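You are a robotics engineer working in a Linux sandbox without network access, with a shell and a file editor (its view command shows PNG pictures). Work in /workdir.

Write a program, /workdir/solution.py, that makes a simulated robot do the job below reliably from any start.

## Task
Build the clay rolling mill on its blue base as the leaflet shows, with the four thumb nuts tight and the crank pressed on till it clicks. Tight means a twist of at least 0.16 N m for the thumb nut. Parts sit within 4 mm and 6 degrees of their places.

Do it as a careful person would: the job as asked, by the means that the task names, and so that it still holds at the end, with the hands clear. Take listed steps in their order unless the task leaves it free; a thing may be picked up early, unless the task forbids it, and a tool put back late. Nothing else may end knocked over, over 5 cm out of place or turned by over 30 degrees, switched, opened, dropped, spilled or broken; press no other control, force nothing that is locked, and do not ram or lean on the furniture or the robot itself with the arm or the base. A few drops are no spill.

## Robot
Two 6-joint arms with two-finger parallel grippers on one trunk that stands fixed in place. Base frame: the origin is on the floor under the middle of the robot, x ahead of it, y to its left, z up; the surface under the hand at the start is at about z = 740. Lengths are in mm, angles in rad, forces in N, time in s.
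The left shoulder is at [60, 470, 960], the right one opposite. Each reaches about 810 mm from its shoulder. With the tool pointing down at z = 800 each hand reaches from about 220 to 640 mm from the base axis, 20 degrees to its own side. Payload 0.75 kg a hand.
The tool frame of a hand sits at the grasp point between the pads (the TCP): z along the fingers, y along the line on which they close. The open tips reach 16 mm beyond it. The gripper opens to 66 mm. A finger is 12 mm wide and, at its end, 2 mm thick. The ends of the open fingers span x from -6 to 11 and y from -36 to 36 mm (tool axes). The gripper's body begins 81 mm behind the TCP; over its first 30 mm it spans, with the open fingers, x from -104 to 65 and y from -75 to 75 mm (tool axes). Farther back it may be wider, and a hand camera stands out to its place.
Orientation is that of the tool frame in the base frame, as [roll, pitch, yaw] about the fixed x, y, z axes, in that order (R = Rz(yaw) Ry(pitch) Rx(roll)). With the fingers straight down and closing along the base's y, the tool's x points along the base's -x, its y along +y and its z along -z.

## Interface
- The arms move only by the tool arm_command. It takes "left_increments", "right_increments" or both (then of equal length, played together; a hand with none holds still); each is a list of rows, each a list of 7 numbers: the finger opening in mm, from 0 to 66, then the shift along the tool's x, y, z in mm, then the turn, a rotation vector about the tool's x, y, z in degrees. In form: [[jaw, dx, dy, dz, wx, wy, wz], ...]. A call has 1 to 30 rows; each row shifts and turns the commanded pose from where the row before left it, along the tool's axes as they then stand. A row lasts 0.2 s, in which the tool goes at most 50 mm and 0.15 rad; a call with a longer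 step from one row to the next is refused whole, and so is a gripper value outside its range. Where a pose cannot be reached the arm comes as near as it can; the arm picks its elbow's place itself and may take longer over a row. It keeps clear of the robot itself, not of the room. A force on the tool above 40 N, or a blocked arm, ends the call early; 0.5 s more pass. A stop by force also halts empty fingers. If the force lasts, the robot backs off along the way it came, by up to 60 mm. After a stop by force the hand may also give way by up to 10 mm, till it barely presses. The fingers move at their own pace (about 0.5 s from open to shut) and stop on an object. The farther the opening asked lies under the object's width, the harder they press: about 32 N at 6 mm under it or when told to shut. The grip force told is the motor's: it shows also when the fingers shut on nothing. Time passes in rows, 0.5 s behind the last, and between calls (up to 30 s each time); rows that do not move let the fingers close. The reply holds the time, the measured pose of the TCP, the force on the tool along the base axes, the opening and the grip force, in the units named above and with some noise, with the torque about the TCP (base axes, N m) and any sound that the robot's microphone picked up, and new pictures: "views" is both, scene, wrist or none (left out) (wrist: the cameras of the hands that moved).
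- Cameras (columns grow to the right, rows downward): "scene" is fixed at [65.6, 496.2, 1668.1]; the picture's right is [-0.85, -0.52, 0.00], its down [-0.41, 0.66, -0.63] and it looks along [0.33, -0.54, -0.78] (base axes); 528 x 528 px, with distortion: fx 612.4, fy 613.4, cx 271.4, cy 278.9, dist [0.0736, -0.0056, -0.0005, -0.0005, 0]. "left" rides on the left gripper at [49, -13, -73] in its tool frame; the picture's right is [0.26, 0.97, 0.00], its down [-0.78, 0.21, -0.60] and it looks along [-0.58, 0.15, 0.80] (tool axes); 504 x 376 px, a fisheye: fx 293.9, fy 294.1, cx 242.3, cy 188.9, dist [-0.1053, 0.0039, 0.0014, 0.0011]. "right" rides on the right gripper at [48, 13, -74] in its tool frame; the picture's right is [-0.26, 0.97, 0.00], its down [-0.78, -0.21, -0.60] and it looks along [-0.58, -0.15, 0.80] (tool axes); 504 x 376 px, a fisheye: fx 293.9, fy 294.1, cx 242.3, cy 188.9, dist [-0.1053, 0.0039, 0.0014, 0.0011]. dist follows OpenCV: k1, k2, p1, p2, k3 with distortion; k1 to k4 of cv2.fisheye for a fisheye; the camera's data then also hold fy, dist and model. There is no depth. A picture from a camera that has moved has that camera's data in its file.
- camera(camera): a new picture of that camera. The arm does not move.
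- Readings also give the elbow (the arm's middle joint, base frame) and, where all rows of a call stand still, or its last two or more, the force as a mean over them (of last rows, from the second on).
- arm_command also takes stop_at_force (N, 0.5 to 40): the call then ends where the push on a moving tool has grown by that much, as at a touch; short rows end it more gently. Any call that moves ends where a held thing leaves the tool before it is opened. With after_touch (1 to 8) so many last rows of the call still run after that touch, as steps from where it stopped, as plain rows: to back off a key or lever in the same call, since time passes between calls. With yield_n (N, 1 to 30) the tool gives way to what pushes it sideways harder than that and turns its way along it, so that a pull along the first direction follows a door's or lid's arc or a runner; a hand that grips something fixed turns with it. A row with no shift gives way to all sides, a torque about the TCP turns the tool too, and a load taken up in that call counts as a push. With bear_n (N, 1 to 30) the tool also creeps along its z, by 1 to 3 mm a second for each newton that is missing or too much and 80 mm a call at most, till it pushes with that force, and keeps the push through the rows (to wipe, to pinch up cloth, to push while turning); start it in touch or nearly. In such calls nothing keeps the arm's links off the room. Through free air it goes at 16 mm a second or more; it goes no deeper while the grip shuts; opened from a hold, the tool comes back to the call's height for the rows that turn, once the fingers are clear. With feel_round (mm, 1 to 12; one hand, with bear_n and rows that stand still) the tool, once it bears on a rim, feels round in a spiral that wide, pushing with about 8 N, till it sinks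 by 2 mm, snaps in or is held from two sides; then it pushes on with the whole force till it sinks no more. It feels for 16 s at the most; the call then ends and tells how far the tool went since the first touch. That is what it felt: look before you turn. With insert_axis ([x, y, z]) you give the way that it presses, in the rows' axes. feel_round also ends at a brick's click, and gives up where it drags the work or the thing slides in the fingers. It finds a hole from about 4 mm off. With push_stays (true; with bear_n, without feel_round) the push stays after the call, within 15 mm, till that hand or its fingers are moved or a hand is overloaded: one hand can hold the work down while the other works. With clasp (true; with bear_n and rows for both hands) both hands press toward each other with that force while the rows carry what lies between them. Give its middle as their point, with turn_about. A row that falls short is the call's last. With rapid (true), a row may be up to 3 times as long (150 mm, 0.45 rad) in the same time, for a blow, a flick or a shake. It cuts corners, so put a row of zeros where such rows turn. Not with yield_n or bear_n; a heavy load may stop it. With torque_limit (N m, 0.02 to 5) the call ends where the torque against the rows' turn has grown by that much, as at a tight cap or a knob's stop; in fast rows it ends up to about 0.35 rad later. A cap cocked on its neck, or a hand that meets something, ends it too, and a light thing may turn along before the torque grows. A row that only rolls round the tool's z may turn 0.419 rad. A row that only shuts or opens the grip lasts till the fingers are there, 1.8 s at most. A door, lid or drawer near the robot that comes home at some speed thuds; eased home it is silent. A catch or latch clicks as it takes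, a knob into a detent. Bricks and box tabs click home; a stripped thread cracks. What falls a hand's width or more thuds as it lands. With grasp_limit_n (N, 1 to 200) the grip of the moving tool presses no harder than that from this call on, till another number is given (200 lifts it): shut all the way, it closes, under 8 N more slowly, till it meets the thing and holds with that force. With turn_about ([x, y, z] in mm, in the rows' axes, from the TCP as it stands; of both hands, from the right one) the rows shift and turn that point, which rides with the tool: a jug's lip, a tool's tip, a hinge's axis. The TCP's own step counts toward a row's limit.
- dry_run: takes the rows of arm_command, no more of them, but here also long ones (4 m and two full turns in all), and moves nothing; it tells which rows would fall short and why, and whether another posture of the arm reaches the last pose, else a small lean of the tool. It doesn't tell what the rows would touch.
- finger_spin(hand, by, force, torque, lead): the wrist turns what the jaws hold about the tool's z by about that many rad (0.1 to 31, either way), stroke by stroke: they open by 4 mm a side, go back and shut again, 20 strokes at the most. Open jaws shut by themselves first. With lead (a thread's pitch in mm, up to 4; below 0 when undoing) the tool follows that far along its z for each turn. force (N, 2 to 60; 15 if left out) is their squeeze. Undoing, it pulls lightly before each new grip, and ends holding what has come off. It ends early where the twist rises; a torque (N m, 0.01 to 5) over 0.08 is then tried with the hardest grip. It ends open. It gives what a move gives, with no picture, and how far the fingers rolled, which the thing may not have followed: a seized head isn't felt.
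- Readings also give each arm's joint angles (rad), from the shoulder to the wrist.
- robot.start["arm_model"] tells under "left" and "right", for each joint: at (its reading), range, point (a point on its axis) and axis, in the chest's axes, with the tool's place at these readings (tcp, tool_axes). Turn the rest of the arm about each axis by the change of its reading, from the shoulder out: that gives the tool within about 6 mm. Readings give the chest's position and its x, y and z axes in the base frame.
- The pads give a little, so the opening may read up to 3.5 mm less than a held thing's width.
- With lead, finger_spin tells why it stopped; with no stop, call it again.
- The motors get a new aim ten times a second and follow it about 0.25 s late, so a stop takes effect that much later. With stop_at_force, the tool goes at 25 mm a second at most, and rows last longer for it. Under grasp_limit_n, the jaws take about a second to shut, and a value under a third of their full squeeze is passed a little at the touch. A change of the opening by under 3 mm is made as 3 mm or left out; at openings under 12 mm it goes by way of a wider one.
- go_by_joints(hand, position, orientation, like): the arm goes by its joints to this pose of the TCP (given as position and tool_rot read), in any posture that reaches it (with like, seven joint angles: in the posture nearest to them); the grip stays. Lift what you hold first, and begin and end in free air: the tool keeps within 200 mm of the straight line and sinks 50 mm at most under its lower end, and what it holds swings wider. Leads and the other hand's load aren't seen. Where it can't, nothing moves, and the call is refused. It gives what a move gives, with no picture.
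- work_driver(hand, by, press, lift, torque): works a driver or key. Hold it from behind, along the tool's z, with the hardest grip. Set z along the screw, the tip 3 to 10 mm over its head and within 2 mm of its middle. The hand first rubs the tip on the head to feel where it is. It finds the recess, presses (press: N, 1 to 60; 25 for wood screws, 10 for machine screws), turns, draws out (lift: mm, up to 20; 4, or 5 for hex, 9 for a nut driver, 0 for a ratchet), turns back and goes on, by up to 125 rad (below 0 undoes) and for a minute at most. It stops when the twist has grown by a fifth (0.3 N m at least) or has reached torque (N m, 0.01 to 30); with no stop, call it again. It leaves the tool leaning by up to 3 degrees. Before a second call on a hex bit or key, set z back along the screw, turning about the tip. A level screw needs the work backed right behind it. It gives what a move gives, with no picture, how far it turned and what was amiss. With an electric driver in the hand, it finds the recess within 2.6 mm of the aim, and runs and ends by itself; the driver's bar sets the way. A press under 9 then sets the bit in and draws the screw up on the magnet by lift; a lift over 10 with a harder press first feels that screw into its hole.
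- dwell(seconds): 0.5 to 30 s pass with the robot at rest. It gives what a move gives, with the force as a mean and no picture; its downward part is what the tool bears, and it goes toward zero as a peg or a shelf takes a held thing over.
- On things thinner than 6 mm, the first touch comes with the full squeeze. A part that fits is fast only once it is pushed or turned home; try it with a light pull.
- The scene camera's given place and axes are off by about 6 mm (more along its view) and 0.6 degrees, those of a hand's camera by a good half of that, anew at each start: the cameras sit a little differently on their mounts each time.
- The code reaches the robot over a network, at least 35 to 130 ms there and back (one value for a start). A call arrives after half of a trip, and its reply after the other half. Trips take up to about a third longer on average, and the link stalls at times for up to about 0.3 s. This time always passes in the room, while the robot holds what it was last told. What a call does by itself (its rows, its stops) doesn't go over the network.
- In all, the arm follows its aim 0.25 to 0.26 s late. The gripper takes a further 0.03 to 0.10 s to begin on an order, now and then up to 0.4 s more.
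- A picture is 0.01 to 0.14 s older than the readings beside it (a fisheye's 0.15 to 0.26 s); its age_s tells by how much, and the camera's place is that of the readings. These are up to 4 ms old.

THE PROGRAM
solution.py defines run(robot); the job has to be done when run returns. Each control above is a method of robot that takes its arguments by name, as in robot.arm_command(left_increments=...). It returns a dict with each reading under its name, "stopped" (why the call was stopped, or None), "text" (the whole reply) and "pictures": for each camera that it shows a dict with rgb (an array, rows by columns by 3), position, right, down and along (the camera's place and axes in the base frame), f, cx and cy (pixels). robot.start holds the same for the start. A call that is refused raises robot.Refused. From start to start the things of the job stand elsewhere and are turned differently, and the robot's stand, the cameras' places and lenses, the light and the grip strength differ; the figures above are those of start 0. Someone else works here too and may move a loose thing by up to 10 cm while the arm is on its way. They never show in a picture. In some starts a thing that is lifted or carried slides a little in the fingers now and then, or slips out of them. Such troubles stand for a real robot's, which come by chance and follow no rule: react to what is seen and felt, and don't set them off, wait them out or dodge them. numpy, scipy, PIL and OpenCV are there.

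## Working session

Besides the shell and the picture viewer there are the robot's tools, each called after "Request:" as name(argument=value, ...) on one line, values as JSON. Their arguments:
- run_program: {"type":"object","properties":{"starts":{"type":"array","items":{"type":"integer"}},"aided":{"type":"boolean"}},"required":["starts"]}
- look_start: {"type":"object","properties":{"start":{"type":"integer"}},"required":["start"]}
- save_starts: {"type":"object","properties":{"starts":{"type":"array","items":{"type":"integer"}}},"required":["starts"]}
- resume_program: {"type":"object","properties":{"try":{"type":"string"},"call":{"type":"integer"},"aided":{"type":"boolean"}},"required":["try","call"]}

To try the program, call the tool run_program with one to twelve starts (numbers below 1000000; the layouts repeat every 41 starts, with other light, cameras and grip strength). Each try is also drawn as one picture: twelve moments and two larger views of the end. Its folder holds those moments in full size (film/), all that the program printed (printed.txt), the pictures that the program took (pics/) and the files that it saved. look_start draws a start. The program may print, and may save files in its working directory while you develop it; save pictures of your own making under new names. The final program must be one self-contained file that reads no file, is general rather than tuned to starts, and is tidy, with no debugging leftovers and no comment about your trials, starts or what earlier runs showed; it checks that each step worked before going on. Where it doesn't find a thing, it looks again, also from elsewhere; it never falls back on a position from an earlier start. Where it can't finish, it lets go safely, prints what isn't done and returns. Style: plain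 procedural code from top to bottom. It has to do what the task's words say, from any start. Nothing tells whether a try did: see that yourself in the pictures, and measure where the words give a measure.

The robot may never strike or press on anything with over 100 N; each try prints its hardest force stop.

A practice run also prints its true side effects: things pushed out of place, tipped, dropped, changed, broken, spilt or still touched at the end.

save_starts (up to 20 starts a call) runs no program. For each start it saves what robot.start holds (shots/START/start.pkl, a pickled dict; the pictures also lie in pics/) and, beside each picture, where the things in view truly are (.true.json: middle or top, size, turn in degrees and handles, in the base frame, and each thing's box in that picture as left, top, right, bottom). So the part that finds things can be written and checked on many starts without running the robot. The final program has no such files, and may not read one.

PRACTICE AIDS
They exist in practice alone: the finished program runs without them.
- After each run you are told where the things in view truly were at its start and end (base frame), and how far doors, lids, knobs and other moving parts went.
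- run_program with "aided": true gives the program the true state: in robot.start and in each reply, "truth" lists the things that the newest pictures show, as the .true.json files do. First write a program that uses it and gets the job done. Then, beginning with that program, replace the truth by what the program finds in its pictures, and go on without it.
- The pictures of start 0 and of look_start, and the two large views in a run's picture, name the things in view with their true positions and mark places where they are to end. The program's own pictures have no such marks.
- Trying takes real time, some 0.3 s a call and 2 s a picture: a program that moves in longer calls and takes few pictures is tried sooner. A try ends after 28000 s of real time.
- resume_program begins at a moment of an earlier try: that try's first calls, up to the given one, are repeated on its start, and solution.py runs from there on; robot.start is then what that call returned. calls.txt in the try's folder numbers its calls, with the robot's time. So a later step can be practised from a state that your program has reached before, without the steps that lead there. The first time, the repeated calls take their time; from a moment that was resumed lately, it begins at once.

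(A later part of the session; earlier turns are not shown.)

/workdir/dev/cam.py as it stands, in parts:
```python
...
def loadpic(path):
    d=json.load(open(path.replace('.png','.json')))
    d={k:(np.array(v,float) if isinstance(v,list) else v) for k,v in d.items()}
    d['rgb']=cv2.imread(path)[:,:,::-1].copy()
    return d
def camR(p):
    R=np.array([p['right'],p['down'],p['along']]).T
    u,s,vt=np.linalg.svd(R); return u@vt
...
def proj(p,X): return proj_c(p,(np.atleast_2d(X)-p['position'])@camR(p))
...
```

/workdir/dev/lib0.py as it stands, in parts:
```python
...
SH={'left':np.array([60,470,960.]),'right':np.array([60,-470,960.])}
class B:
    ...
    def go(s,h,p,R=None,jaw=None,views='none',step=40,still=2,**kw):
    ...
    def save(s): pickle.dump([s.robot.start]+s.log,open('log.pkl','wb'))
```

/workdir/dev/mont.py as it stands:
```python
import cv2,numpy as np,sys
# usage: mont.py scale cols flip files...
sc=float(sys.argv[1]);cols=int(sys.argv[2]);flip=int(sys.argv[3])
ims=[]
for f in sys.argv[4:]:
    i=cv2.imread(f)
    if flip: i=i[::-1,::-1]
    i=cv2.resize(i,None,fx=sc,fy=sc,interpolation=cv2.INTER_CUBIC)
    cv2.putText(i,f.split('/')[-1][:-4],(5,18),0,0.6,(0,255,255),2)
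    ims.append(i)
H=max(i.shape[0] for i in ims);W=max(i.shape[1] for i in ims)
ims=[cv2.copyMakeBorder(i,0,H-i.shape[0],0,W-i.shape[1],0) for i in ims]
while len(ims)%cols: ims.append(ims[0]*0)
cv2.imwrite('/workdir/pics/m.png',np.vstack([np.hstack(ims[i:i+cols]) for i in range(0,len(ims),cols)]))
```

View /workdir/pics/m1.png

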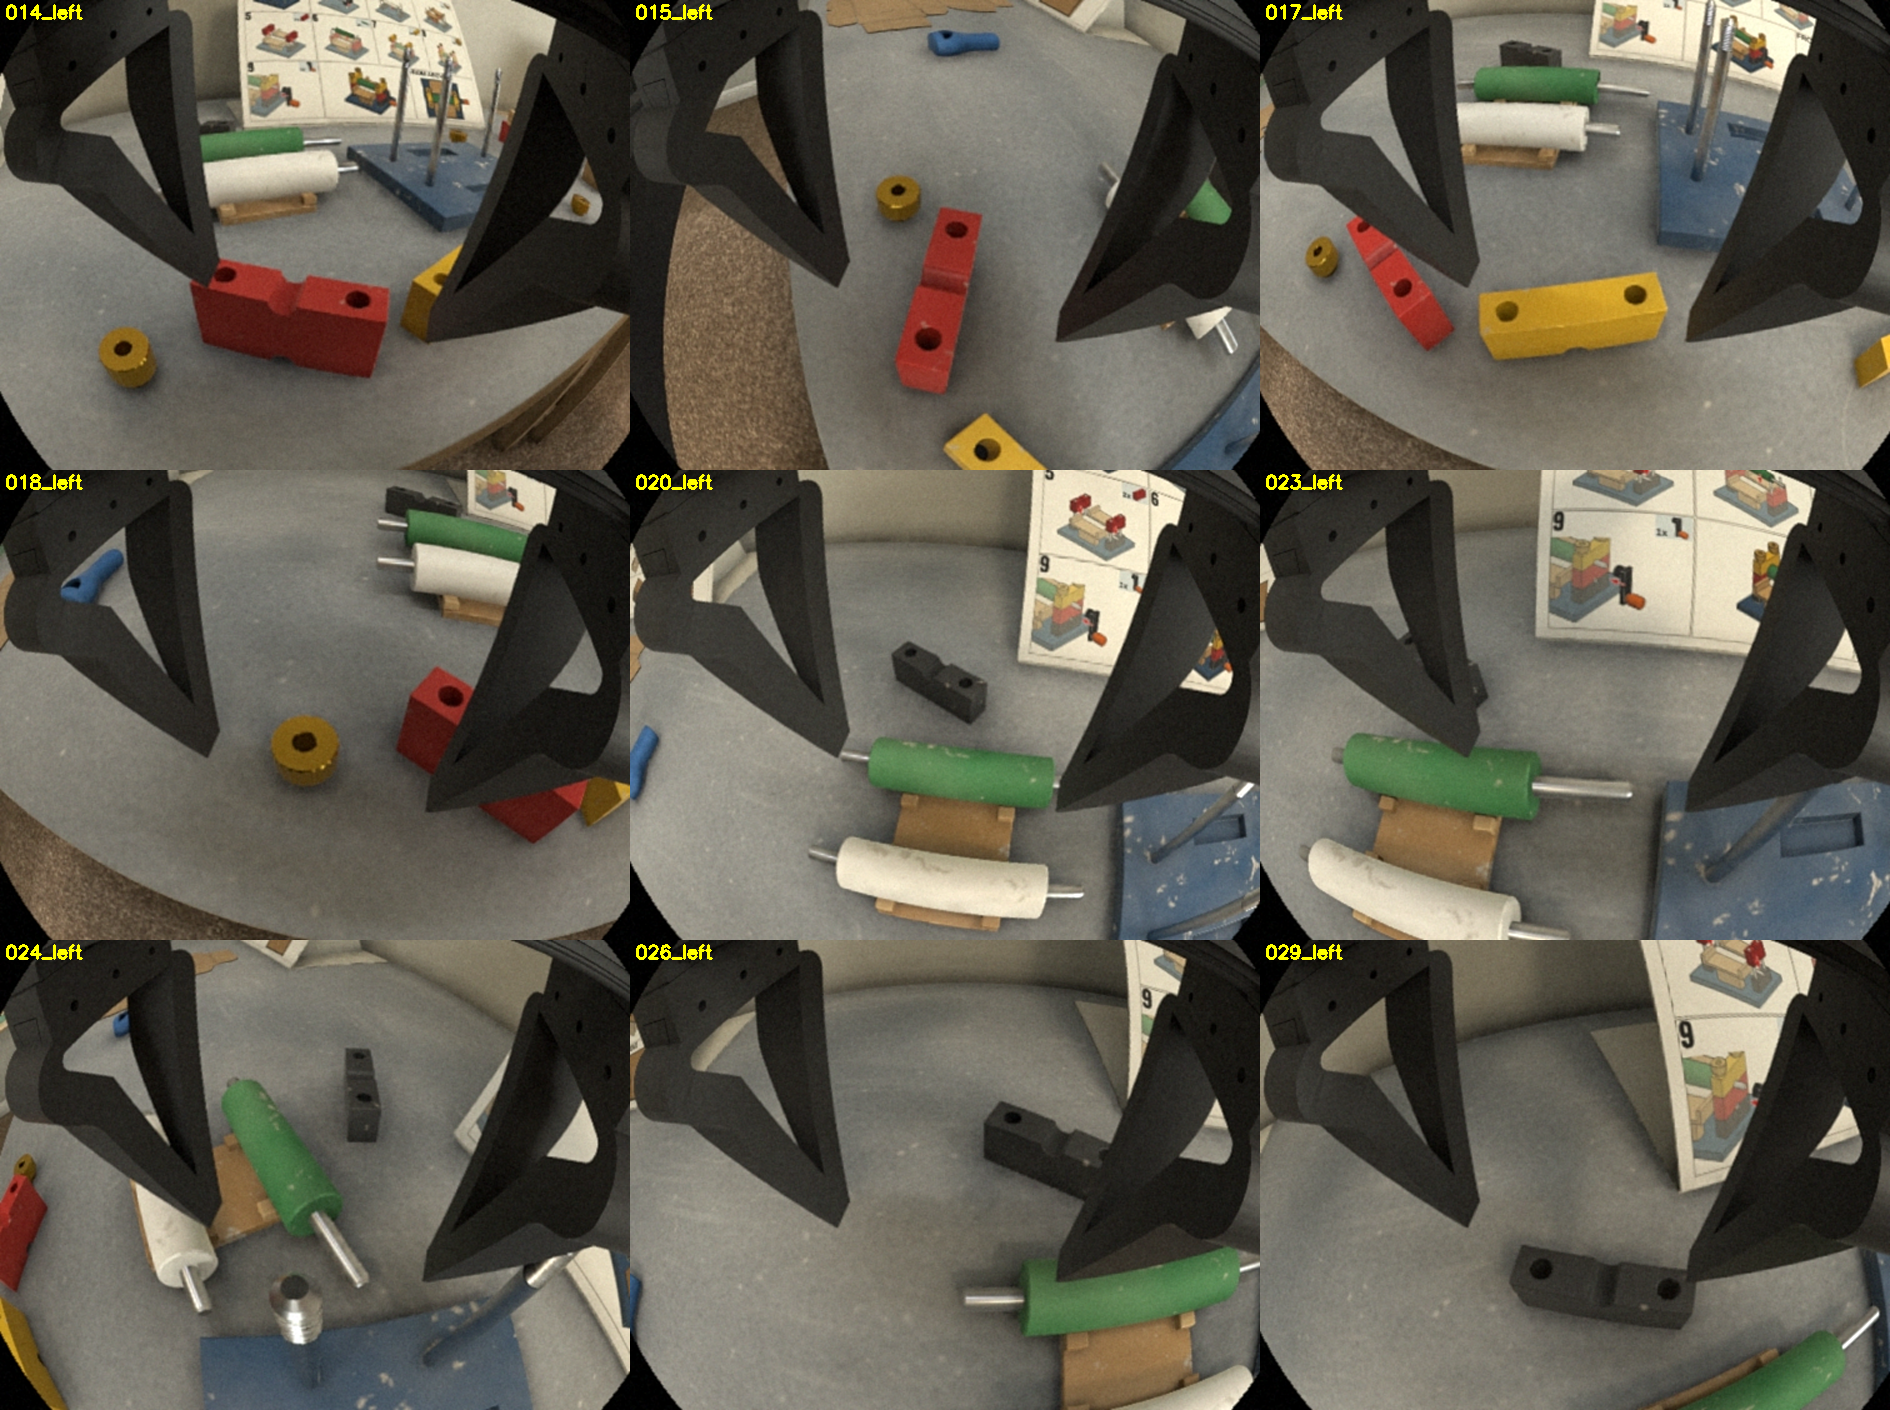

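View /workdir/pics/m.png

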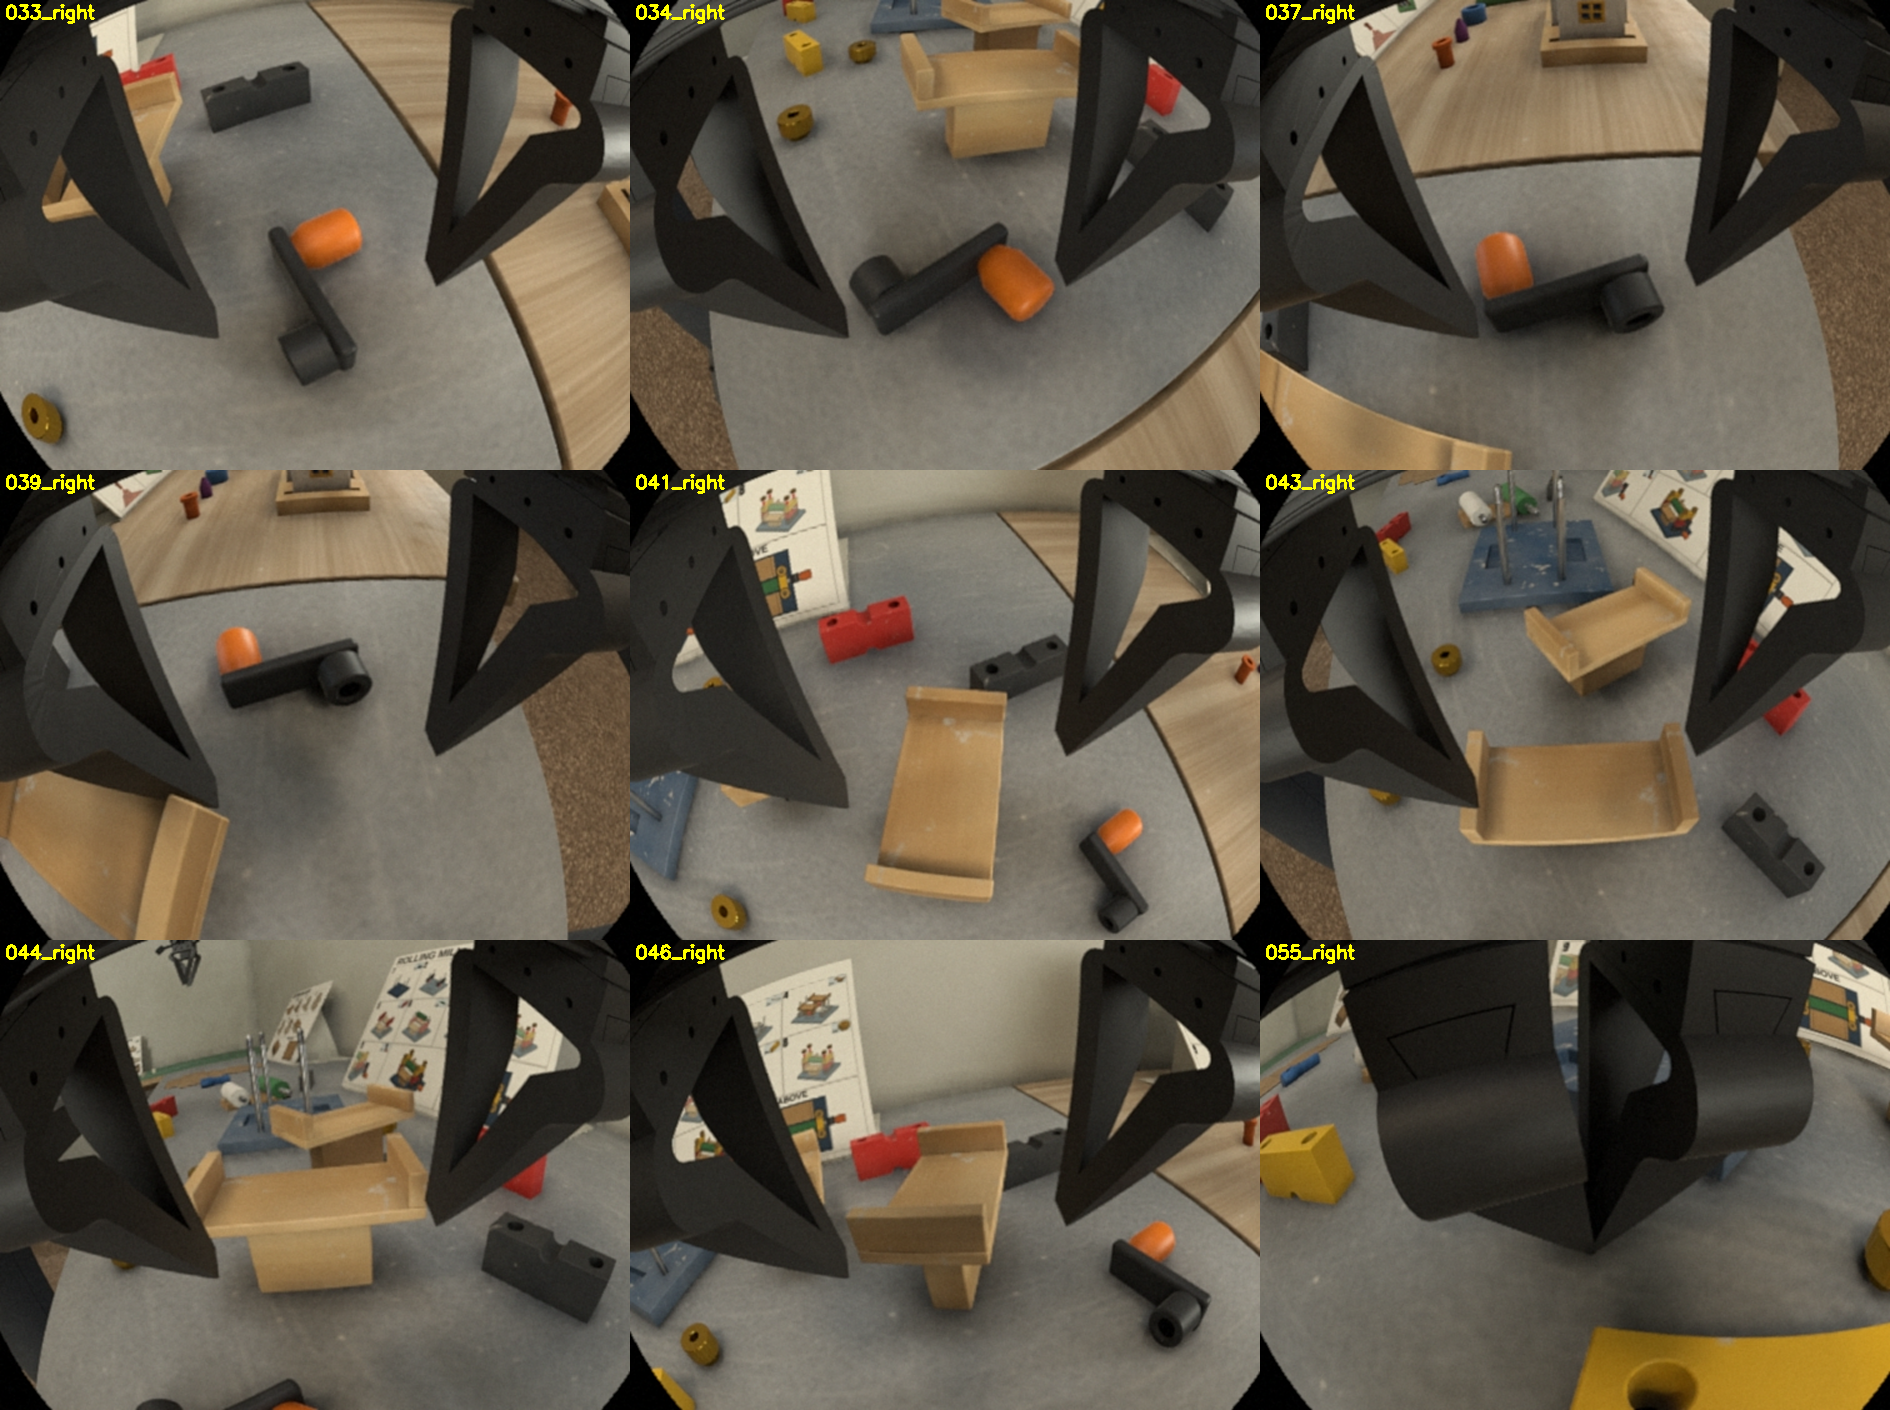

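```bash
cd /workdir
cat > dev/edge.py <<'E'
import numpy as np, cv2
from scipy.spatial.transform import Rotation as Rot
from scipy.ndimage import map_coordinates
from cam import *
def rv(v): return Rot.from_rotvec(v).as_matrix()
def pose(R=np.eye(3),p=(0,0,0)):
    T=np.eye(4);T[:3,:3]=R;T[:3,3]=p;return T
def inv(T): return pose(T[:3,:3].T,-T[:3,:3].T@T[:3,3])
def ap(T,P): return np.asarray(P,float)@T[:3,:3].T+T[:3,3]
def ex(v): return pose(rv(v[3:]),v[:3])
def lg(T): return np.r_[T[:3,3],Rot.from_matrix(T[:3,:3]).as_rotvec()]
def campose(p): return pose(camR(p),p['position'])
def Rz(a): return rv([0,0,np.radians(a)])
E
python3 - <<'E'
import sys; sys.path.insert(0,'/workdir/dev')
from edge import *
import pickle
ims=[]
for n in ['003_left','007_left','010_left']:
    p=loadpic(f'/workdir/runs/006_start4/pics/{n}.png')
    im=cv2.resize(p['rgb'][:,:,::-1],None,fx=1.25,fy=1.25)
    def line(a,b):
        uv=(proj(p,np.linspace(a,b,20))+.5)*1.25-.5
        cv2.polylines(im,[np.round(uv*16).astype(np.int32)],False,(0,255,0),1,cv2.LINE_AA,4)
    c=np.array([470,50,754.])
    q=[c+[75,90,0],c+[75,-90,0],c+[-75,-90,0],c+[-75,90,0]]
    for i in range(4): line(q[i],q[(i+1)%4])
    for sx in(-1,1):
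        for sy in (-1,1): line(c+[27*sx,64*sy,0],c+[27*sx,64*sy,112])
    ims.append(im[::-1,::-1])
cv2.imwrite('/workdir/pics/m.png',np.hstack(ims))
E
```

```text
(no output)
```

View /workdir/pics/m.png

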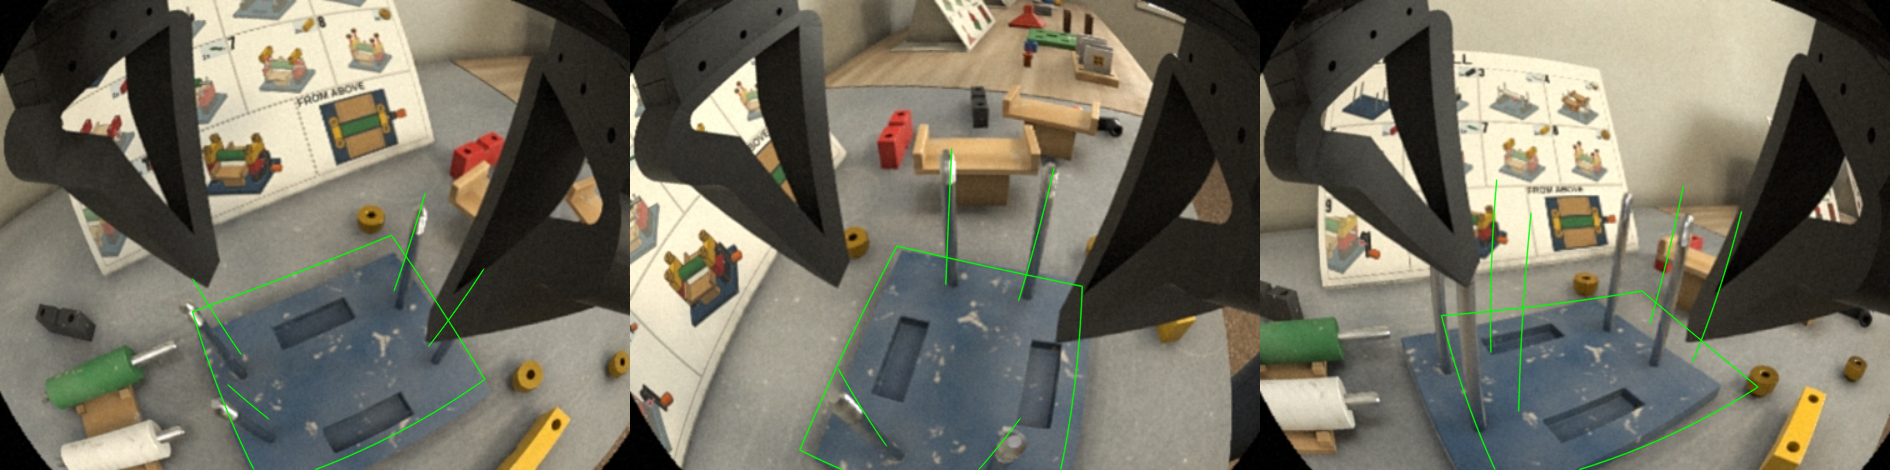

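```bash
cd /workdir; python3 - <<'E'
import cv2,numpy as np,pickle
ims=[cv2.resize(pickle.load(open(f'/workdir/shots/{s}/start.pkl','rb'))['pictures']['scene']['rgb'],(240,240),interpolation=cv2.INTER_AREA) for s in range(40)]
m=np.vstack([np.hstack(ims[i:i+8]) for i in range(0,40,8)])
cv2.imwrite('/workdir/pics/m.png',m[:,:,::-1])
for s in range(0,40,5):
    d=pickle.load(open(f'/workdir/shots/{s}/start.pkl','rb'))
    print([(c,p['f'],p['cx'],p['cy'],p['rgb'].shape[:2]) for c,p in d['pictures'].items()])
    for h in ['left','right']:
        from scipy.spatial.transform import Rotation as Rot
        R=Rot.from_euler('xyz',d[h+'_tool_rot']).as_matrix();p=d['pictures'][h]
        print('  ',h,(R.T@(p['position']-d[h+'_position'])).round(1),(R.T@p['along']).round(3),(R.T@p['right']).round(3),p['dist'])
E
```

```text
[('scene', 612.4, 271.4, 278.9, (528, 528)), ('right', 293.9, 242.3, 188.9, (376, 504)), ('left', 293.9, 242.3, 188.9, (376, 504))]
   left [ 49.1 -13.8 -72.8] [-0.576  0.152  0.803] [ 0.254  0.967 -0.   ] [-0.1053  0.0039  0.0014  0.0011]
   right [ 48.5  13.5 -74.2] [-0.575 -0.154  0.803] [-0.258  0.966 -0.   ] [-0.1053  0.0039  0.0014  0.0011]
[('scene', 695.2, 271.4, 278.9, (528, 528)), ('right', 293.9, 242.3, 188.9, (376, 504)), ('left', 293.9, 242.3, 188.9, (376, 504))]
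   left [ 48.4 -12.6 -73.4] [-0.577  0.152  0.802] [0.255 0.967 0.001] [-0.1053  0.0039  0.0014  0.0011]
   right [ 49.8  12.7 -73.3] [-0.577 -0.155  0.802] [-0.257  0.967  0.002] [-0.1053  0.0039  0.0014  0.0011]
[('scene', 604.9, 271.4, 278.9, (528, 528)), ('right', 293.9, 242.3, 188.9, (376, 504)), ('left', 293.9, 242.3, 188.9, (376, 504))]
   left [ 50.1 -13.3 -72.3] [-0.575  0.154  0.803] [ 0.255  0.967 -0.002] [-0.1053  0.0039  0.0014  0.0011]
   right [ 48.5  13.5 -74.1] [-0.576 -0.153  0.803] [-0.257  0.967 -0.   ] [-0.1053  0.0039  0.0014  0.0011]
[('scene', 560.4, 271.4, 278.9, (528, 528)), ('right', 293.9, 242.3, 188.9, (376, 504)), ('left', 293.9, 242.3, 188.9, (376, 504))]
   left [ 48.8 -13.2 -73.2] [-0.576  0.154  0.803] [ 0.257  0.966 -0.001] [-0.1053  0.0039  0.0014  0.0011]
   right [ 48.4  13.8 -74.1] [-0.577 -0.151  0.803] [-0.256  0.967 -0.002] [-0.1053  0.0039  0.0014  0.0011]
[('scene', 583.2, 271.4, 278.9, (528, 528)), ('right', 293.9, 242.3, 188.9, (376, 504)), ('left', 293.9, 242.3, 188.9, (376, 504))]
   left [ 48.2 -12.8 -73.7] [-0.577  0.152  0.803] [0.256 0.967 0.001] [-0.1053  0.0039  0.0014  0.0011]
   right [ 49.2  12.9 -74.3] [-0.576 -0.154  0.803] [-0.257  0.966  0.001] [-0.1053  0.0039  0.0014  0.0011]
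[('scene', 552.8, 271.4, 278.9, (528, 528)), ('right', 293.9, 242.3, 188.9, (376, 504)), ('left', 293.9, 242.3, 188.9, (376, 504))]
   left [ 48.1 -13.  -73.3] [-0.578  0.152  0.802] [0.255 0.967 0.001] [-0.1053  0.0039  0.0014  0.0011]
   right [ 49.6  12.5 -74.1] [-0.577 -0.154  0.802] [-0.257  0.966  0.001] [-0.1053  0.0039  0.0014  0.0011]
[('scene', 726.9, 271.4, 278.9, (528, 528)), ('right', 293.9, 242.3, 188.9, (376, 504)), ('left', 293.9, 242.3, 188.9, (376, 504))]
   left [ 49.  -12.4 -73.2] [-0.577  0.152  0.802] [0.257 0.966 0.001] [-0.1053  0.0039  0.0014  0.0011]
   right [ 47.6  12.4 -73.9] [-0.577 -0.153  0.802] [-0.256  0.967  0.   ] [-0.1053  0.0039  0.0014  0.0011]
[('scene', 560.4, 271.4, 278.9, (528, 528)), ('right', 293.9, 242.3, 188.9, (376, 504)), ('left', 293.9, 242.3, 188.9, (376, 504))]
   left [ 48.5 -13.5 -73.5] [-0.578  0.153  0.801] [0.257 0.966 0.001] [-0.1053  0.0039  0.0014  0.0011]
   right [ 49.1  13.6 -74. ] [-0.578 -0.152  0.802] [-0.256  0.967 -0.002] [-0.1053  0.0039  0.0014  0.0011]
```

View /workdir/pics/m.png

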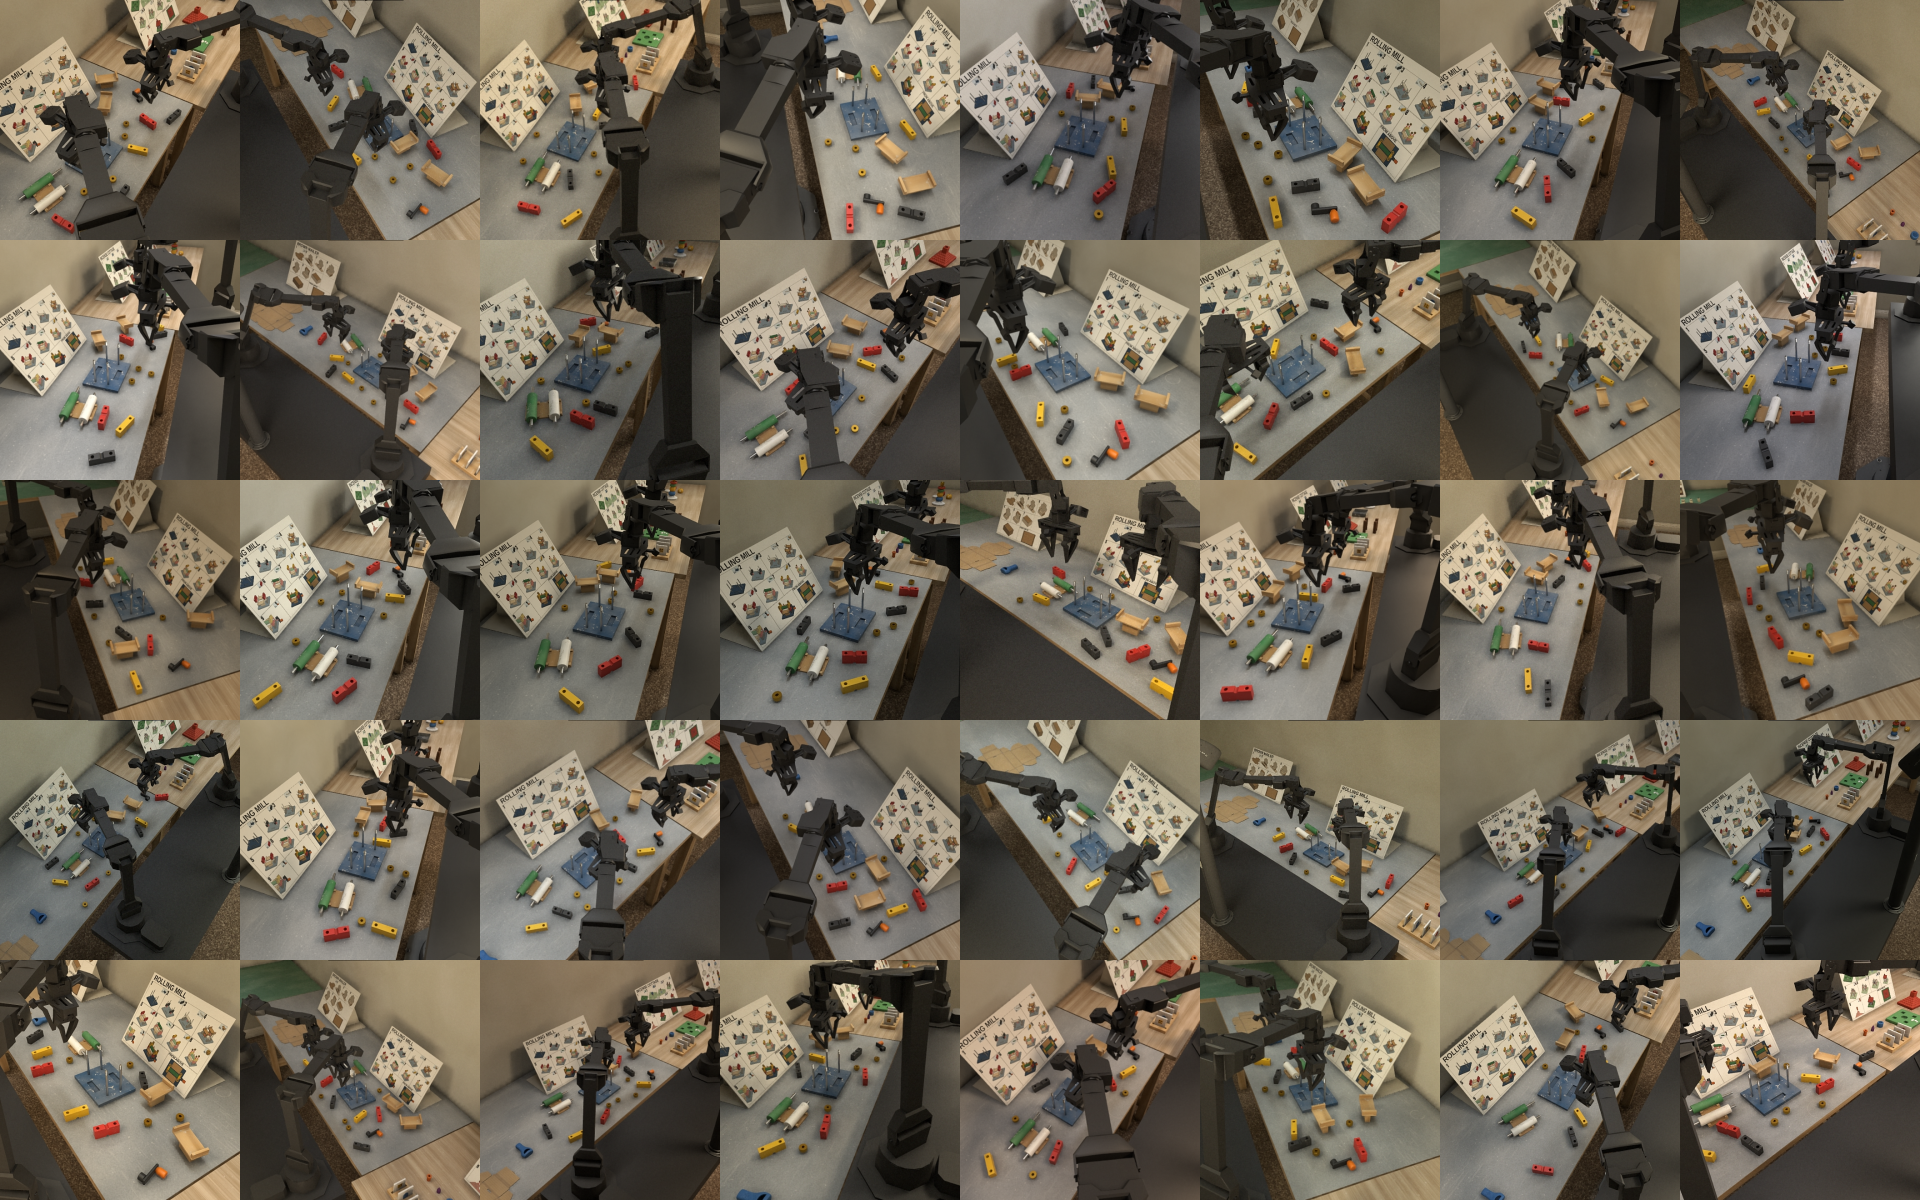

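```bash
cd /workdir; cat > dev/e3.py <<'E'
def run(robot):
    b=B(robot); go=b.go
    rng=np.random.default_rng(1)
    base=[t for t in robot.start['truth'] if 'base' in t['name']]
    c=np.array(base[0]['centre'],float) if base else np.array([470,50,803.])
    for h,sg in (('left',1),('right',-1)):
        o='right' if h=='left' else 'left'
        go(o,[300,-380*sg,1000],D)
        n=0
        while n<26:
            tgt=np.array([c[0]+rng.uniform(-120,40),c[1]+sg*rng.uniform(-20,60 if n<16 else 330),760])
            az=np.degrees(np.arctan2(tgt[1]-470*sg,tgt[0]-60))
            R=T(az+rng.uniform(-40,40),rng.uniform(-15,25),rng.uniform(-70,70) if n%2 else 0)
            p=tgt-R@np.array([-40,0,rng.uniform(140,220)])
            if np.linalg.norm(p-200*R[:,2]-SH[h])>590 or p[2]<915 or p[0]<230: continue
            go(h,p,R,views='wrist',still=4); n+=1
        go(h,[400,300*sg,900],D,still=4)
        for j in (66,50,40,30,20,10,0,66):
            go(h,[400,300*sg,900],D,jaw=j,views='none',still=6)
            r=robot.camera(camera=h); b.log.append(r)
    b.save()
E
cat dev/lib0.py dev/e3.py > solution.py
```

```text
(no output)
```

Request:
run_program(starts=[4,8,17], aided=true)

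```text
start 4: the program ran to its end; ended at 196 s after 88 calls; force stops 0; side effects: none; picture: runs/007_start4/film.png
truly, at the start (base frame, mm): bearing block middle [611.0, 293.0, 755.0], turned 155.0 degrees; bearing block middle [536.0, -314.0, 755.0], turned 14.0 degrees; spacer block middle [325.0, 270.0, 758.0], turned -30.0 degrees; spacer block middle [612.0, -202.0, 758.0], turned -173.0 degrees; cap block middle [328.0, -37.0, 755.0], turned 14.0 degrees; cap block middle [328.0, 174.0, 755.0], turned 22.0 degrees; idle roller middle [462.0, 252.0, 762.0], turned -176.0 degrees; drive roller middle [533.0, 247.0, 762.0], turned -177.0 degrees; feed board middle [504.0, -131.0, 775.0], turned -168.0 degrees; feed board middle [438.0, -238.0, 775.0], turned -7.0 degrees; thumb nut middle [386.0, -75.0, 749.0], turned -104.0 degrees; thumb nut middle [322.0, 344.0, 749.0], turned 112.0 degrees; thumb nut middle [319.0, -173.0, 749.0], turned -158.0 degrees; thumb nut middle [590.0, -42.0, 749.0], turned -132.0 degrees; hand crank middle [371.0, -328.0, 751.0], turned 16.0 degrees; rolling mill base middle [470.0, 50.0, 803.0], turned -90.0 degrees
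truly, at the end (base frame, mm): bearing block middle [611.0, 293.0, 755.0], turned 155.0 degrees; bearing block middle [536.0, -314.0, 755.0], turned 14.0 degrees; spacer block middle [325.0, 270.0, 758.0], turned -30.0 degrees; spacer block middle [612.0, -202.0, 758.0], turned -173.0 degrees; cap block middle [328.0, -37.0, 755.0], turned 14.0 degrees; cap block middle [328.0, 174.0, 755.0], turned 22.0 degrees; idle roller middle [462.0, 252.0, 762.0], turned -176.0 degrees; drive roller middle [533.0, 247.0, 762.0], turned -177.0 degrees; feed board middle [504.0, -131.0, 775.0], turned -168.0 degrees; feed board middle [438.0, -238.0, 775.0], turned -7.0 degrees; thumb nut middle [386.0, -75.0, 749.0], turned -104.0 degrees; thumb nut middle [322.0, 344.0, 749.0], turned 112.0 degrees; thumb nut middle [319.0, -173.0, 749.0], turned -158.0 degrees; hand crank middle [371.0, -328.0, 751.0], turned 16.0 degrees; square window wall middle [345.0, -552.0, 778.0], turned 0.0 degrees; cottage chimney middle [485.0, -570.0, 755.0], turned -90.0 degrees
md [413. -10. 916.] got [411.9, -10.2, 919.9] [-0.05  0.12  0.29] [-13.5, -20.5, -3.3] 65.9 None 150.4 reach 554
62 right cmd [ 386.2 -193.7  934.2] got [385.5, -192.9, 927.8] [-0.19  0.75  0.07] [14.3, 12.4, -1.7] 65.9 None 153.3 reach 497
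63 right cmd [ 323.8 -214.7  957. ] got [323.3, -215.6, 954.3] [-0.26  0.6   0.12] [11.3, 9.4, 1.0] 65.9 None 155.5 reach 378
64 right cmd [ 427.9 -109.7  966.6] got [425.4, -113.1, 969.2] [ 0.13 -0.09  0.05] [-16.3, -15.5, -6.0] 65.9 None 157.7 reach 542
65 right cmd [ 337.2 -110.7  938.1] got [338.9, -114.8, 927.1] [-0.81  0.63  0.21] [12.9, 15.5, 1.6] 65.9 None 159.7 reach 480
66 right cmd [ 352.2 -202.2  949.2] got [352.2, -203.8, 943.2] [-0.39  0.7   0.43] [10.7, 10.4, 1.6] 65.9 None 161.7 reach 410
67 right cmd [ 425.7 -318.8  943.5] got [424.4, -322.5, 944.4] [0.53 0.04 0.09] [-13.6, -2.6, -4.0] 65.9 None 163.9 reach 401
68 right cmd [277.1   2.9 919.6] got [278.5, 0.2, 924.5] [ 0.2  -0.19  0.25] [-5.3, -17.8, -2.6] 65.9 None 167.1 reach 496
69 right cmd [ 364.  -165.3  931.6] got [364.8, -165.8, 924.1] [-0.2   0.58  0.11] [10.7, 11.5, -2.9] 65.9 None 170.5 reach 447
70 right cmd [ 450.2 -133.9  943.8] got [447.2, -132.7, 947.7] [0.38 0.05 0.54] [-18.3, -15.4, -6.0] 65.9 None 172.7 reach 549
71 right cmd [ 355.4 -265.6  952.6] got [357.5, -265.7, 948.3] [-0.06  0.62  0.52] [12.4, 8.5, 0.7] 65.9 None 175.9 reach 380
72 right cmd [ 400. -300.  900.] got [398.7, -300.3, 901.3] [ 0.84 -0.12 -0.09] [-13.4, -5.5, -2.5] 65.9 None 177.8 reach 405
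73 right cmd [ 400. -300.  900.] got [399.2, -300.2, 901.6] [ 0.84 -0.12 -0.09] [-12.0, -4.0, -1.8] 65.9 None 179.8 reach 405
75 right cmd [ 400. -300.  900.] got [399.7, -300.7, 901.2] [ 0.72 -0.   -0.09] [-12.1, -5.3, -1.5] 49.9 None 182.1 reach 405
77 right cmd [ 400. -300.  900.] got [400.1, -300.7, 901.2] [ 0.72 -0.12 -0.09] [-3.2, -0.8, 3.3] 40.2 None 184.3 reach 405
79 right cmd [ 400. -300.  900.] got [400.4, -300.6, 900.9] [ 0.78 -0.12 -0.09] [0.6, -0.6, 3.5] 30.0 None 186.7 reach 405
81 right cmd [ 400. -300.  900.] got [400.1, -300.7, 901.2] [ 0.66 -0.   -0.09] [-9.2, -4.9, -1.1] 19.9 None 189.0 reach 405
83 right cmd [ 400. -300.  900.] got [400.4, -300.6, 901.0] [ 0.66 -0.   -0.09] [0.2, 0.1, 3.3] 10.1 None 191.2 reach 405
85 right cmd [ 400. -300.  900.] got [400.4, -300.6, 900.9] [ 0.66 -0.12 -0.09] [-0.9, -1.6, 2.0] 0.0 None 193.6 reach 405
87 right cmd [ 400. -300.  900.] got [400.5, -300.6, 900.8] [ 0.66 -0.12 -0.09] [-0.8, -0.8, 1.8] 65.9 None 196.1 reach 405

start 8: the program ran to its end; ended at 191 s after 88 calls; force stops 0; side effects: none; picture: runs/007_start8/film.png
truly, at the start (base frame, mm): bearing block middle [355.0, 317.0, 755.0], turned -61.0 degrees; bearing block middle [316.0, -414.0, 755.0], turned 128.0 degrees; spacer block middle [401.0, 178.0, 758.0], turned -175.0 degrees; spacer block middle [464.0, -310.0, 758.0], turned -112.0 degrees; cap block middle [321.0, 189.0, 755.0], turned -21.0 degrees; cap block middle [345.0, -494.0, 755.0], turned 63.0 degrees; idle roller middle [466.0, 160.0, 762.0], turned -175.0 degrees; drive roller middle [537.0, 156.0, 762.0], turned -176.0 degrees; feed board middle [579.0, -230.0, 775.0], turned 125.0 degrees; feed board middle [506.0, -417.0, 775.0], turned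 -48.0 degrees; thumb nut middle [360.0, -33.0, 749.0], turned -107.0 degrees; thumb nut middle [294.0, -102.0, 749.0], turned -101.0 degrees; thumb nut middle [450.0, -179.0, 749.0], turned 99.0 degrees; thumb nut middle [354.0, -120.0, 749.0], turned -120.0 degrees; hand crank middle [338.0, -320.0, 751.0], turned -34.0 degrees; rolling mill base middle [470.0, -50.0, 803.0], turned -90.0 degrees
truly, at the end (base frame, mm): bearing block middle [355.0, 317.0, 755.0], turned -61.0 degrees; bearing block middle [316.0, -414.0, 755.0], turned 128.0 degrees; spacer block middle [401.0, 178.0, 758.0], turned -175.0 degrees; spacer block middle [464.0, -310.0, 758.0], turned -112.0 degrees; cap block middle [321.0, 189.0, 755.0], turned -21.0 degrees; cap block middle [345.0, -494.0, 755.0], turned 63.0 degrees; idle roller middle [466.0, 160.0, 762.0], turned -175.0 degrees; drive roller middle [537.0, 156.0, 762.0], turned -176.0 degrees; feed board middle [579.0, -230.0, 775.0], turned 125.0 degrees; feed board middle [506.0, -417.0, 775.0], turned -48.0 degrees; thumb nut middle [360.0, -33.0, 749.0], turned -107.0 degrees; thumb nut middle [294.0, -102.0, 749.0], turned -101.0 degrees; thumb nut middle [450.0, -179.0, 749.0], turned 99.0 degrees; thumb nut middle [354.0, -120.0, 749.0], turned -120.0 degrees; hand crank middle [338.0, -320.0, 751.0], turned -34.0 degrees; rolling mill base middle [470.0, -50.0, 803.0], turned -90.0 degrees
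.0 None 136.9 reach 378
61 right cmd [ 312.1 -124.7  941.4] got [312.3, -126.9, 944.4] [ 0.25 -0.32  0.09] [-6.8, -11.1, -3.0] 66.0 None 138.8 reach 420
62 right cmd [ 401.3 -367.6  937.8] got [399.3, -365.6, 937.8] [ 0.65 -0.22  0.05] [-9.7, -1.6, -3.8] 66.0 None 141.5 reach 394
63 right cmd [ 380.6 -324.8  933.4] got [381.4, -324.2, 931.9] [0.4  0.27 0.21] [8.0, 3.2, 1.6] 66.0 None 144.3 reach 387
64 right cmd [ 414.5 -282.7  976.8] got [413.1, -283.2, 978.9] [ 0.46 -0.49 -0.23] [-12.1, -6.7, -4.6] 66.0 None 146.1 reach 461
65 right cmd [ 442.8 -310.2  955.7] got [443.7, -310.1, 951.8] [0.32 0.59 0.17] [10.1, 5.2, 1.8] 66.0 None 149.9 reach 419
66 right cmd [ 415.8 -313.8  955.5] got [414.2, -313.2, 957.5] [ 0.77 -0.25  0.15] [-12.9, -3.0, -3.0] 66.0 None 154.9 reach 411
67 right cmd [ 355.6 -263.5  931.6] got [356.4, -263.2, 926.2] [-0.27  0.73 -0.06] [12.0, 6.9, -0.8] 66.0 None 157.5 reach 384
68 right cmd [ 445.2 -231.1  943.8] got [442.5, -230.3, 946.6] [ 0.62 -0.38  0.43] [-13.5, -9.0, -2.9] 66.0 None 159.7 reach 491
69 right cmd [ 349.5 -353.   952.6] got [349.1, -351.9, 949.1] [0.51 0.75 0.85] [12.9, 4.2, 0.8] 66.0 None 163.1 reach 340
70 right cmd [ 418.4 -126.1  956.1] got [417.5, -127.0, 959.9] [ 0.51 -0.21 -0.37] [-14.2, -14.3, -4.0] 66.0 None 166.9 reach 538
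71 right cmd [ 408.  -181.1  962.3] got [407.9, -178.8, 951.7] [-0.41  0.85  0.27] [13.4, 12.6, -0.7] 66.0 None 169.1 reach 513
72 right cmd [ 400. -300.  900.] got [399.1, -297.7, 892.9] [0.09 0.92 0.43] [13.0, 7.9, -2.8] 66.0 None 173.3 reach 405
73 right cmd [ 400. -300.  900.] got [398.9, -297.9, 893.0] [0.09 0.92 0.43] [12.1, 5.9, -3.5] 66.0 None 175.3 reach 405
75 right cmd [ 400. -300.  900.] got [399.2, -298.7, 893.0] [0.2  0.92 0.49] [5.4, 3.5, -5.0] 50.0 None 177.5 reach 405
77 right cmd [ 400. -300.  900.] got [399.1, -298.7, 893.3] [0.2  0.92 0.2 ] [8.7, 4.7, -3.8] 40.0 None 179.6 reach 405
79 right cmd [ 400. -300.  900.] got [399.1, -298.9, 893.5] [0.32 0.92 0.2 ] [6.2, 3.5, -2.5] 30.0 None 181.8 reach 405
81 right cmd [ 400. -300.  900.] got [398.9, -298.8, 893.6] [0.09 0.8  0.21] [8.3, 3.1, -3.6] 20.0 None 184.1 reach 405
83 right cmd [ 400. -300.  900.] got [399.0, -298.9, 893.9] [0.2 0.8 0.2] [6.7, 3.7, -4.4] 10.0 None 186.4 reach 405
85 right cmd [ 400. -300.  900.] got [398.9, -298.7, 894.3] [0.2  0.69 0.2 ] [5.0, 2.5, -3.4] 0.0 None 188.7 reach 405
87 right cmd [ 400. -300.  900.] got [398.8, -298.7, 894.4] [0.32 0.69 0.32] [12.0, 6.1, -1.6] 66.0 None 191.1 reach 405

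start 17: the program ran to its end; ended at 199 s after 88 calls; force stops 0; side effects: none; picture: runs/007_start17/film.png
truly, at the start (base frame, mm): bearing block middle [357.0, 224.0, 755.0], turned -84.0 degrees; bearing block middle [323.0, -216.0, 755.0], turned -135.0 degrees; spacer block middle [355.0, 339.0, 758.0], turned -26.0 degrees; spacer block middle [496.0, -304.0, 758.0], turned -20.0 degrees; cap block middle [554.0, 428.0, 755.0], turned 157.0 degrees; cap block middle [338.0, -129.0, 755.0], turned 102.0 degrees; idle roller middle [452.0, 272.0, 762.0], turned 176.0 degrees; drive roller middle [521.0, 256.0, 762.0], turned 175.0 degrees; feed board middle [452.0, -120.0, 775.0], turned -177.0 degrees; feed board middle [602.0, -188.0, 775.0], turned -115.0 degrees; thumb nut middle [591.0, 222.0, 749.0], turned -1.0 degrees; thumb nut middle [612.0, -1.0, 749.0], turned 98.0 degrees; thumb nut middle [559.0, -89.0, 749.0], turned 48.0 degrees; thumb nut middle [350.0, -15.0, 749.0], turned -101.0 degrees; hand crank middle [377.0, -329.0, 751.0], turned -28.0 degrees; rolling mill base middle [470.0, 50.0, 803.0], turned -90.0 degrees
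truly, at the end (base frame, mm): bearing block middle [357.0, 224.0, 755.0], turned -84.0 degrees; bearing block middle [323.0, -216.0, 755.0], turned -135.0 degrees; spacer block middle [355.0, 339.0, 758.0], turned -26.0 degrees; spacer block middle [496.0, -304.0, 758.0], turned -20.0 degrees; cap block middle [554.0, 428.0, 755.0], turned 157.0 degrees; cap block middle [338.0, -129.0, 755.0], turned 102.0 degrees; idle roller middle [452.0, 272.0, 762.0], turned 176.0 degrees; drive roller middle [521.0, 256.0, 762.0], turned 175.0 degrees; feed board middle [452.0, -120.0, 775.0], turned -177.0 degrees; feed board middle [602.0, -188.0, 775.0], turned -115.0 degrees; thumb nut middle [591.0, 222.0, 749.0], turned -1.0 degrees; thumb nut middle [559.0, -89.0, 749.0], turned 48.0 degrees; thumb nut middle [350.0, -15.0, 749.0], turned -101.0 degrees; hand crank middle [377.0, -329.0, 751.0], turned -28.0 degrees; square window wall middle [345.0, -552.0, 778.0], turned 0.0 degrees; cottage chimney middle [485.0, -570.0, 755.0], turned -90.0 degrees
 cmd [413. -10. 916.] got [410.9, -11.5, 918.5] [-0.38  0.17  0.08] [-12.7, -18.8, -1.7] 66.0 None 152.3 reach 554
62 right cmd [ 386.2 -193.7  934.2] got [388.4, -191.1, 925.2] [-0.5   0.84  0.18] [15.8, 13.7, -1.9] 66.0 None 155.2 reach 497
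63 right cmd [ 323.8 -214.7  957. ] got [326.7, -213.9, 952.1] [-0.42  1.03  0.23] [11.8, 10.6, 1.9] 66.0 None 157.4 reach 378
64 right cmd [ 427.9 -109.7  966.6] got [428.4, -109.5, 970.6] [ 0.04 -0.18 -0.19] [-15.1, -14.6, -4.5] 66.0 None 159.7 reach 542
65 right cmd [ 337.2 -110.7  938.1] got [340.0, -111.6, 928.6] [-1.01  0.69  0.09] [13.7, 16.4, 0.6] 66.0 None 161.7 reach 480
66 right cmd [ 352.2 -202.2  949.2] got [351.0, -200.8, 943.4] [-0.46  0.72  0.19] [10.1, 10.7, -2.0] 66.0 None 163.8 reach 410
67 right cmd [ 425.7 -318.8  943.5] got [424.0, -318.0, 942.6] [0.25 0.47 0.03] [-11.0, -2.1, -5.2] 66.0 None 166.1 reach 401
68 right cmd [277.1   2.9 919.6] got [277.0, 0.5, 920.1] [ 0.37 -0.3   0.12] [-5.1, -17.9, -2.4] 66.0 None 169.3 reach 496
69 right cmd [ 364.  -165.3  931.6] got [365.2, -163.6, 924.0] [-0.49  0.56  0.11] [10.4, 12.8, -3.3] 66.0 None 172.7 reach 447
70 right cmd [ 450.2 -133.9  943.8] got [448.8, -133.3, 947.6] [ 0.47 -0.18  0.14] [-19.1, -16.3, -5.7] 66.0 None 175.0 reach 549
71 right cmd [ 355.4 -265.6  952.6] got [356.9, -264.7, 946.8] [-0.52  0.85  0.32] [13.8, 8.8, -0.1] 66.0 None 178.2 reach 380
72 right cmd [ 400. -300.  900.] got [398.9, -298.0, 901.6] [0.61 0.   0.09] [-14.1, -6.4, -1.7] 66.0 None 180.1 reach 405
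73 right cmd [ 400. -300.  900.] got [399.1, -297.9, 902.0] [0.61 0.   0.09] [-13.0, -4.7, -1.9] 66.0 None 182.1 reach 405
75 right cmd [ 400. -300.  900.] got [399.5, -297.9, 902.1] [ 0.61 -0.11  0.09] [-5.4, 0.3, 2.7] 50.0 None 184.5 reach 405
77 right cmd [ 400. -300.  900.] got [399.9, -297.8, 902.2] [ 0.61 -0.11  0.09] [-8.2, -3.8, -0.2] 40.0 None 186.8 reach 405
79 right cmd [ 400. -300.  900.] got [400.0, -297.9, 902.3] [0.61 0.   0.09] [-9.2, -4.0, -2.0] 30.0 None 189.0 reach 405
81 right cmd [ 400. -300.  900.] got [400.3, -297.8, 902.1] [ 0.61 -0.11  0.09] [-0.5, -0.1, 2.0] 20.0 None 191.4 reach 405
83 right cmd [ 400. -300.  900.] got [400.4, -297.7, 902.2] [ 0.61 -0.11  0.09] [-9.8, -3.9, -0.9] 10.0 None 193.8 reach 405
85 right cmd [ 400. -300.  900.] got [400.7, -297.9, 902.1] [0.61 0.   0.09] [-8.4, -4.3, -0.3] 0.0 None 196.1 reach 405
87 right cmd [ 400. -300.  900.] got [400.9, -297.8, 902.0] [ 0.61 -0.11  0.09] [-4.2, -2.8, -0.1] 65.6 None 198.7 reach 405
```

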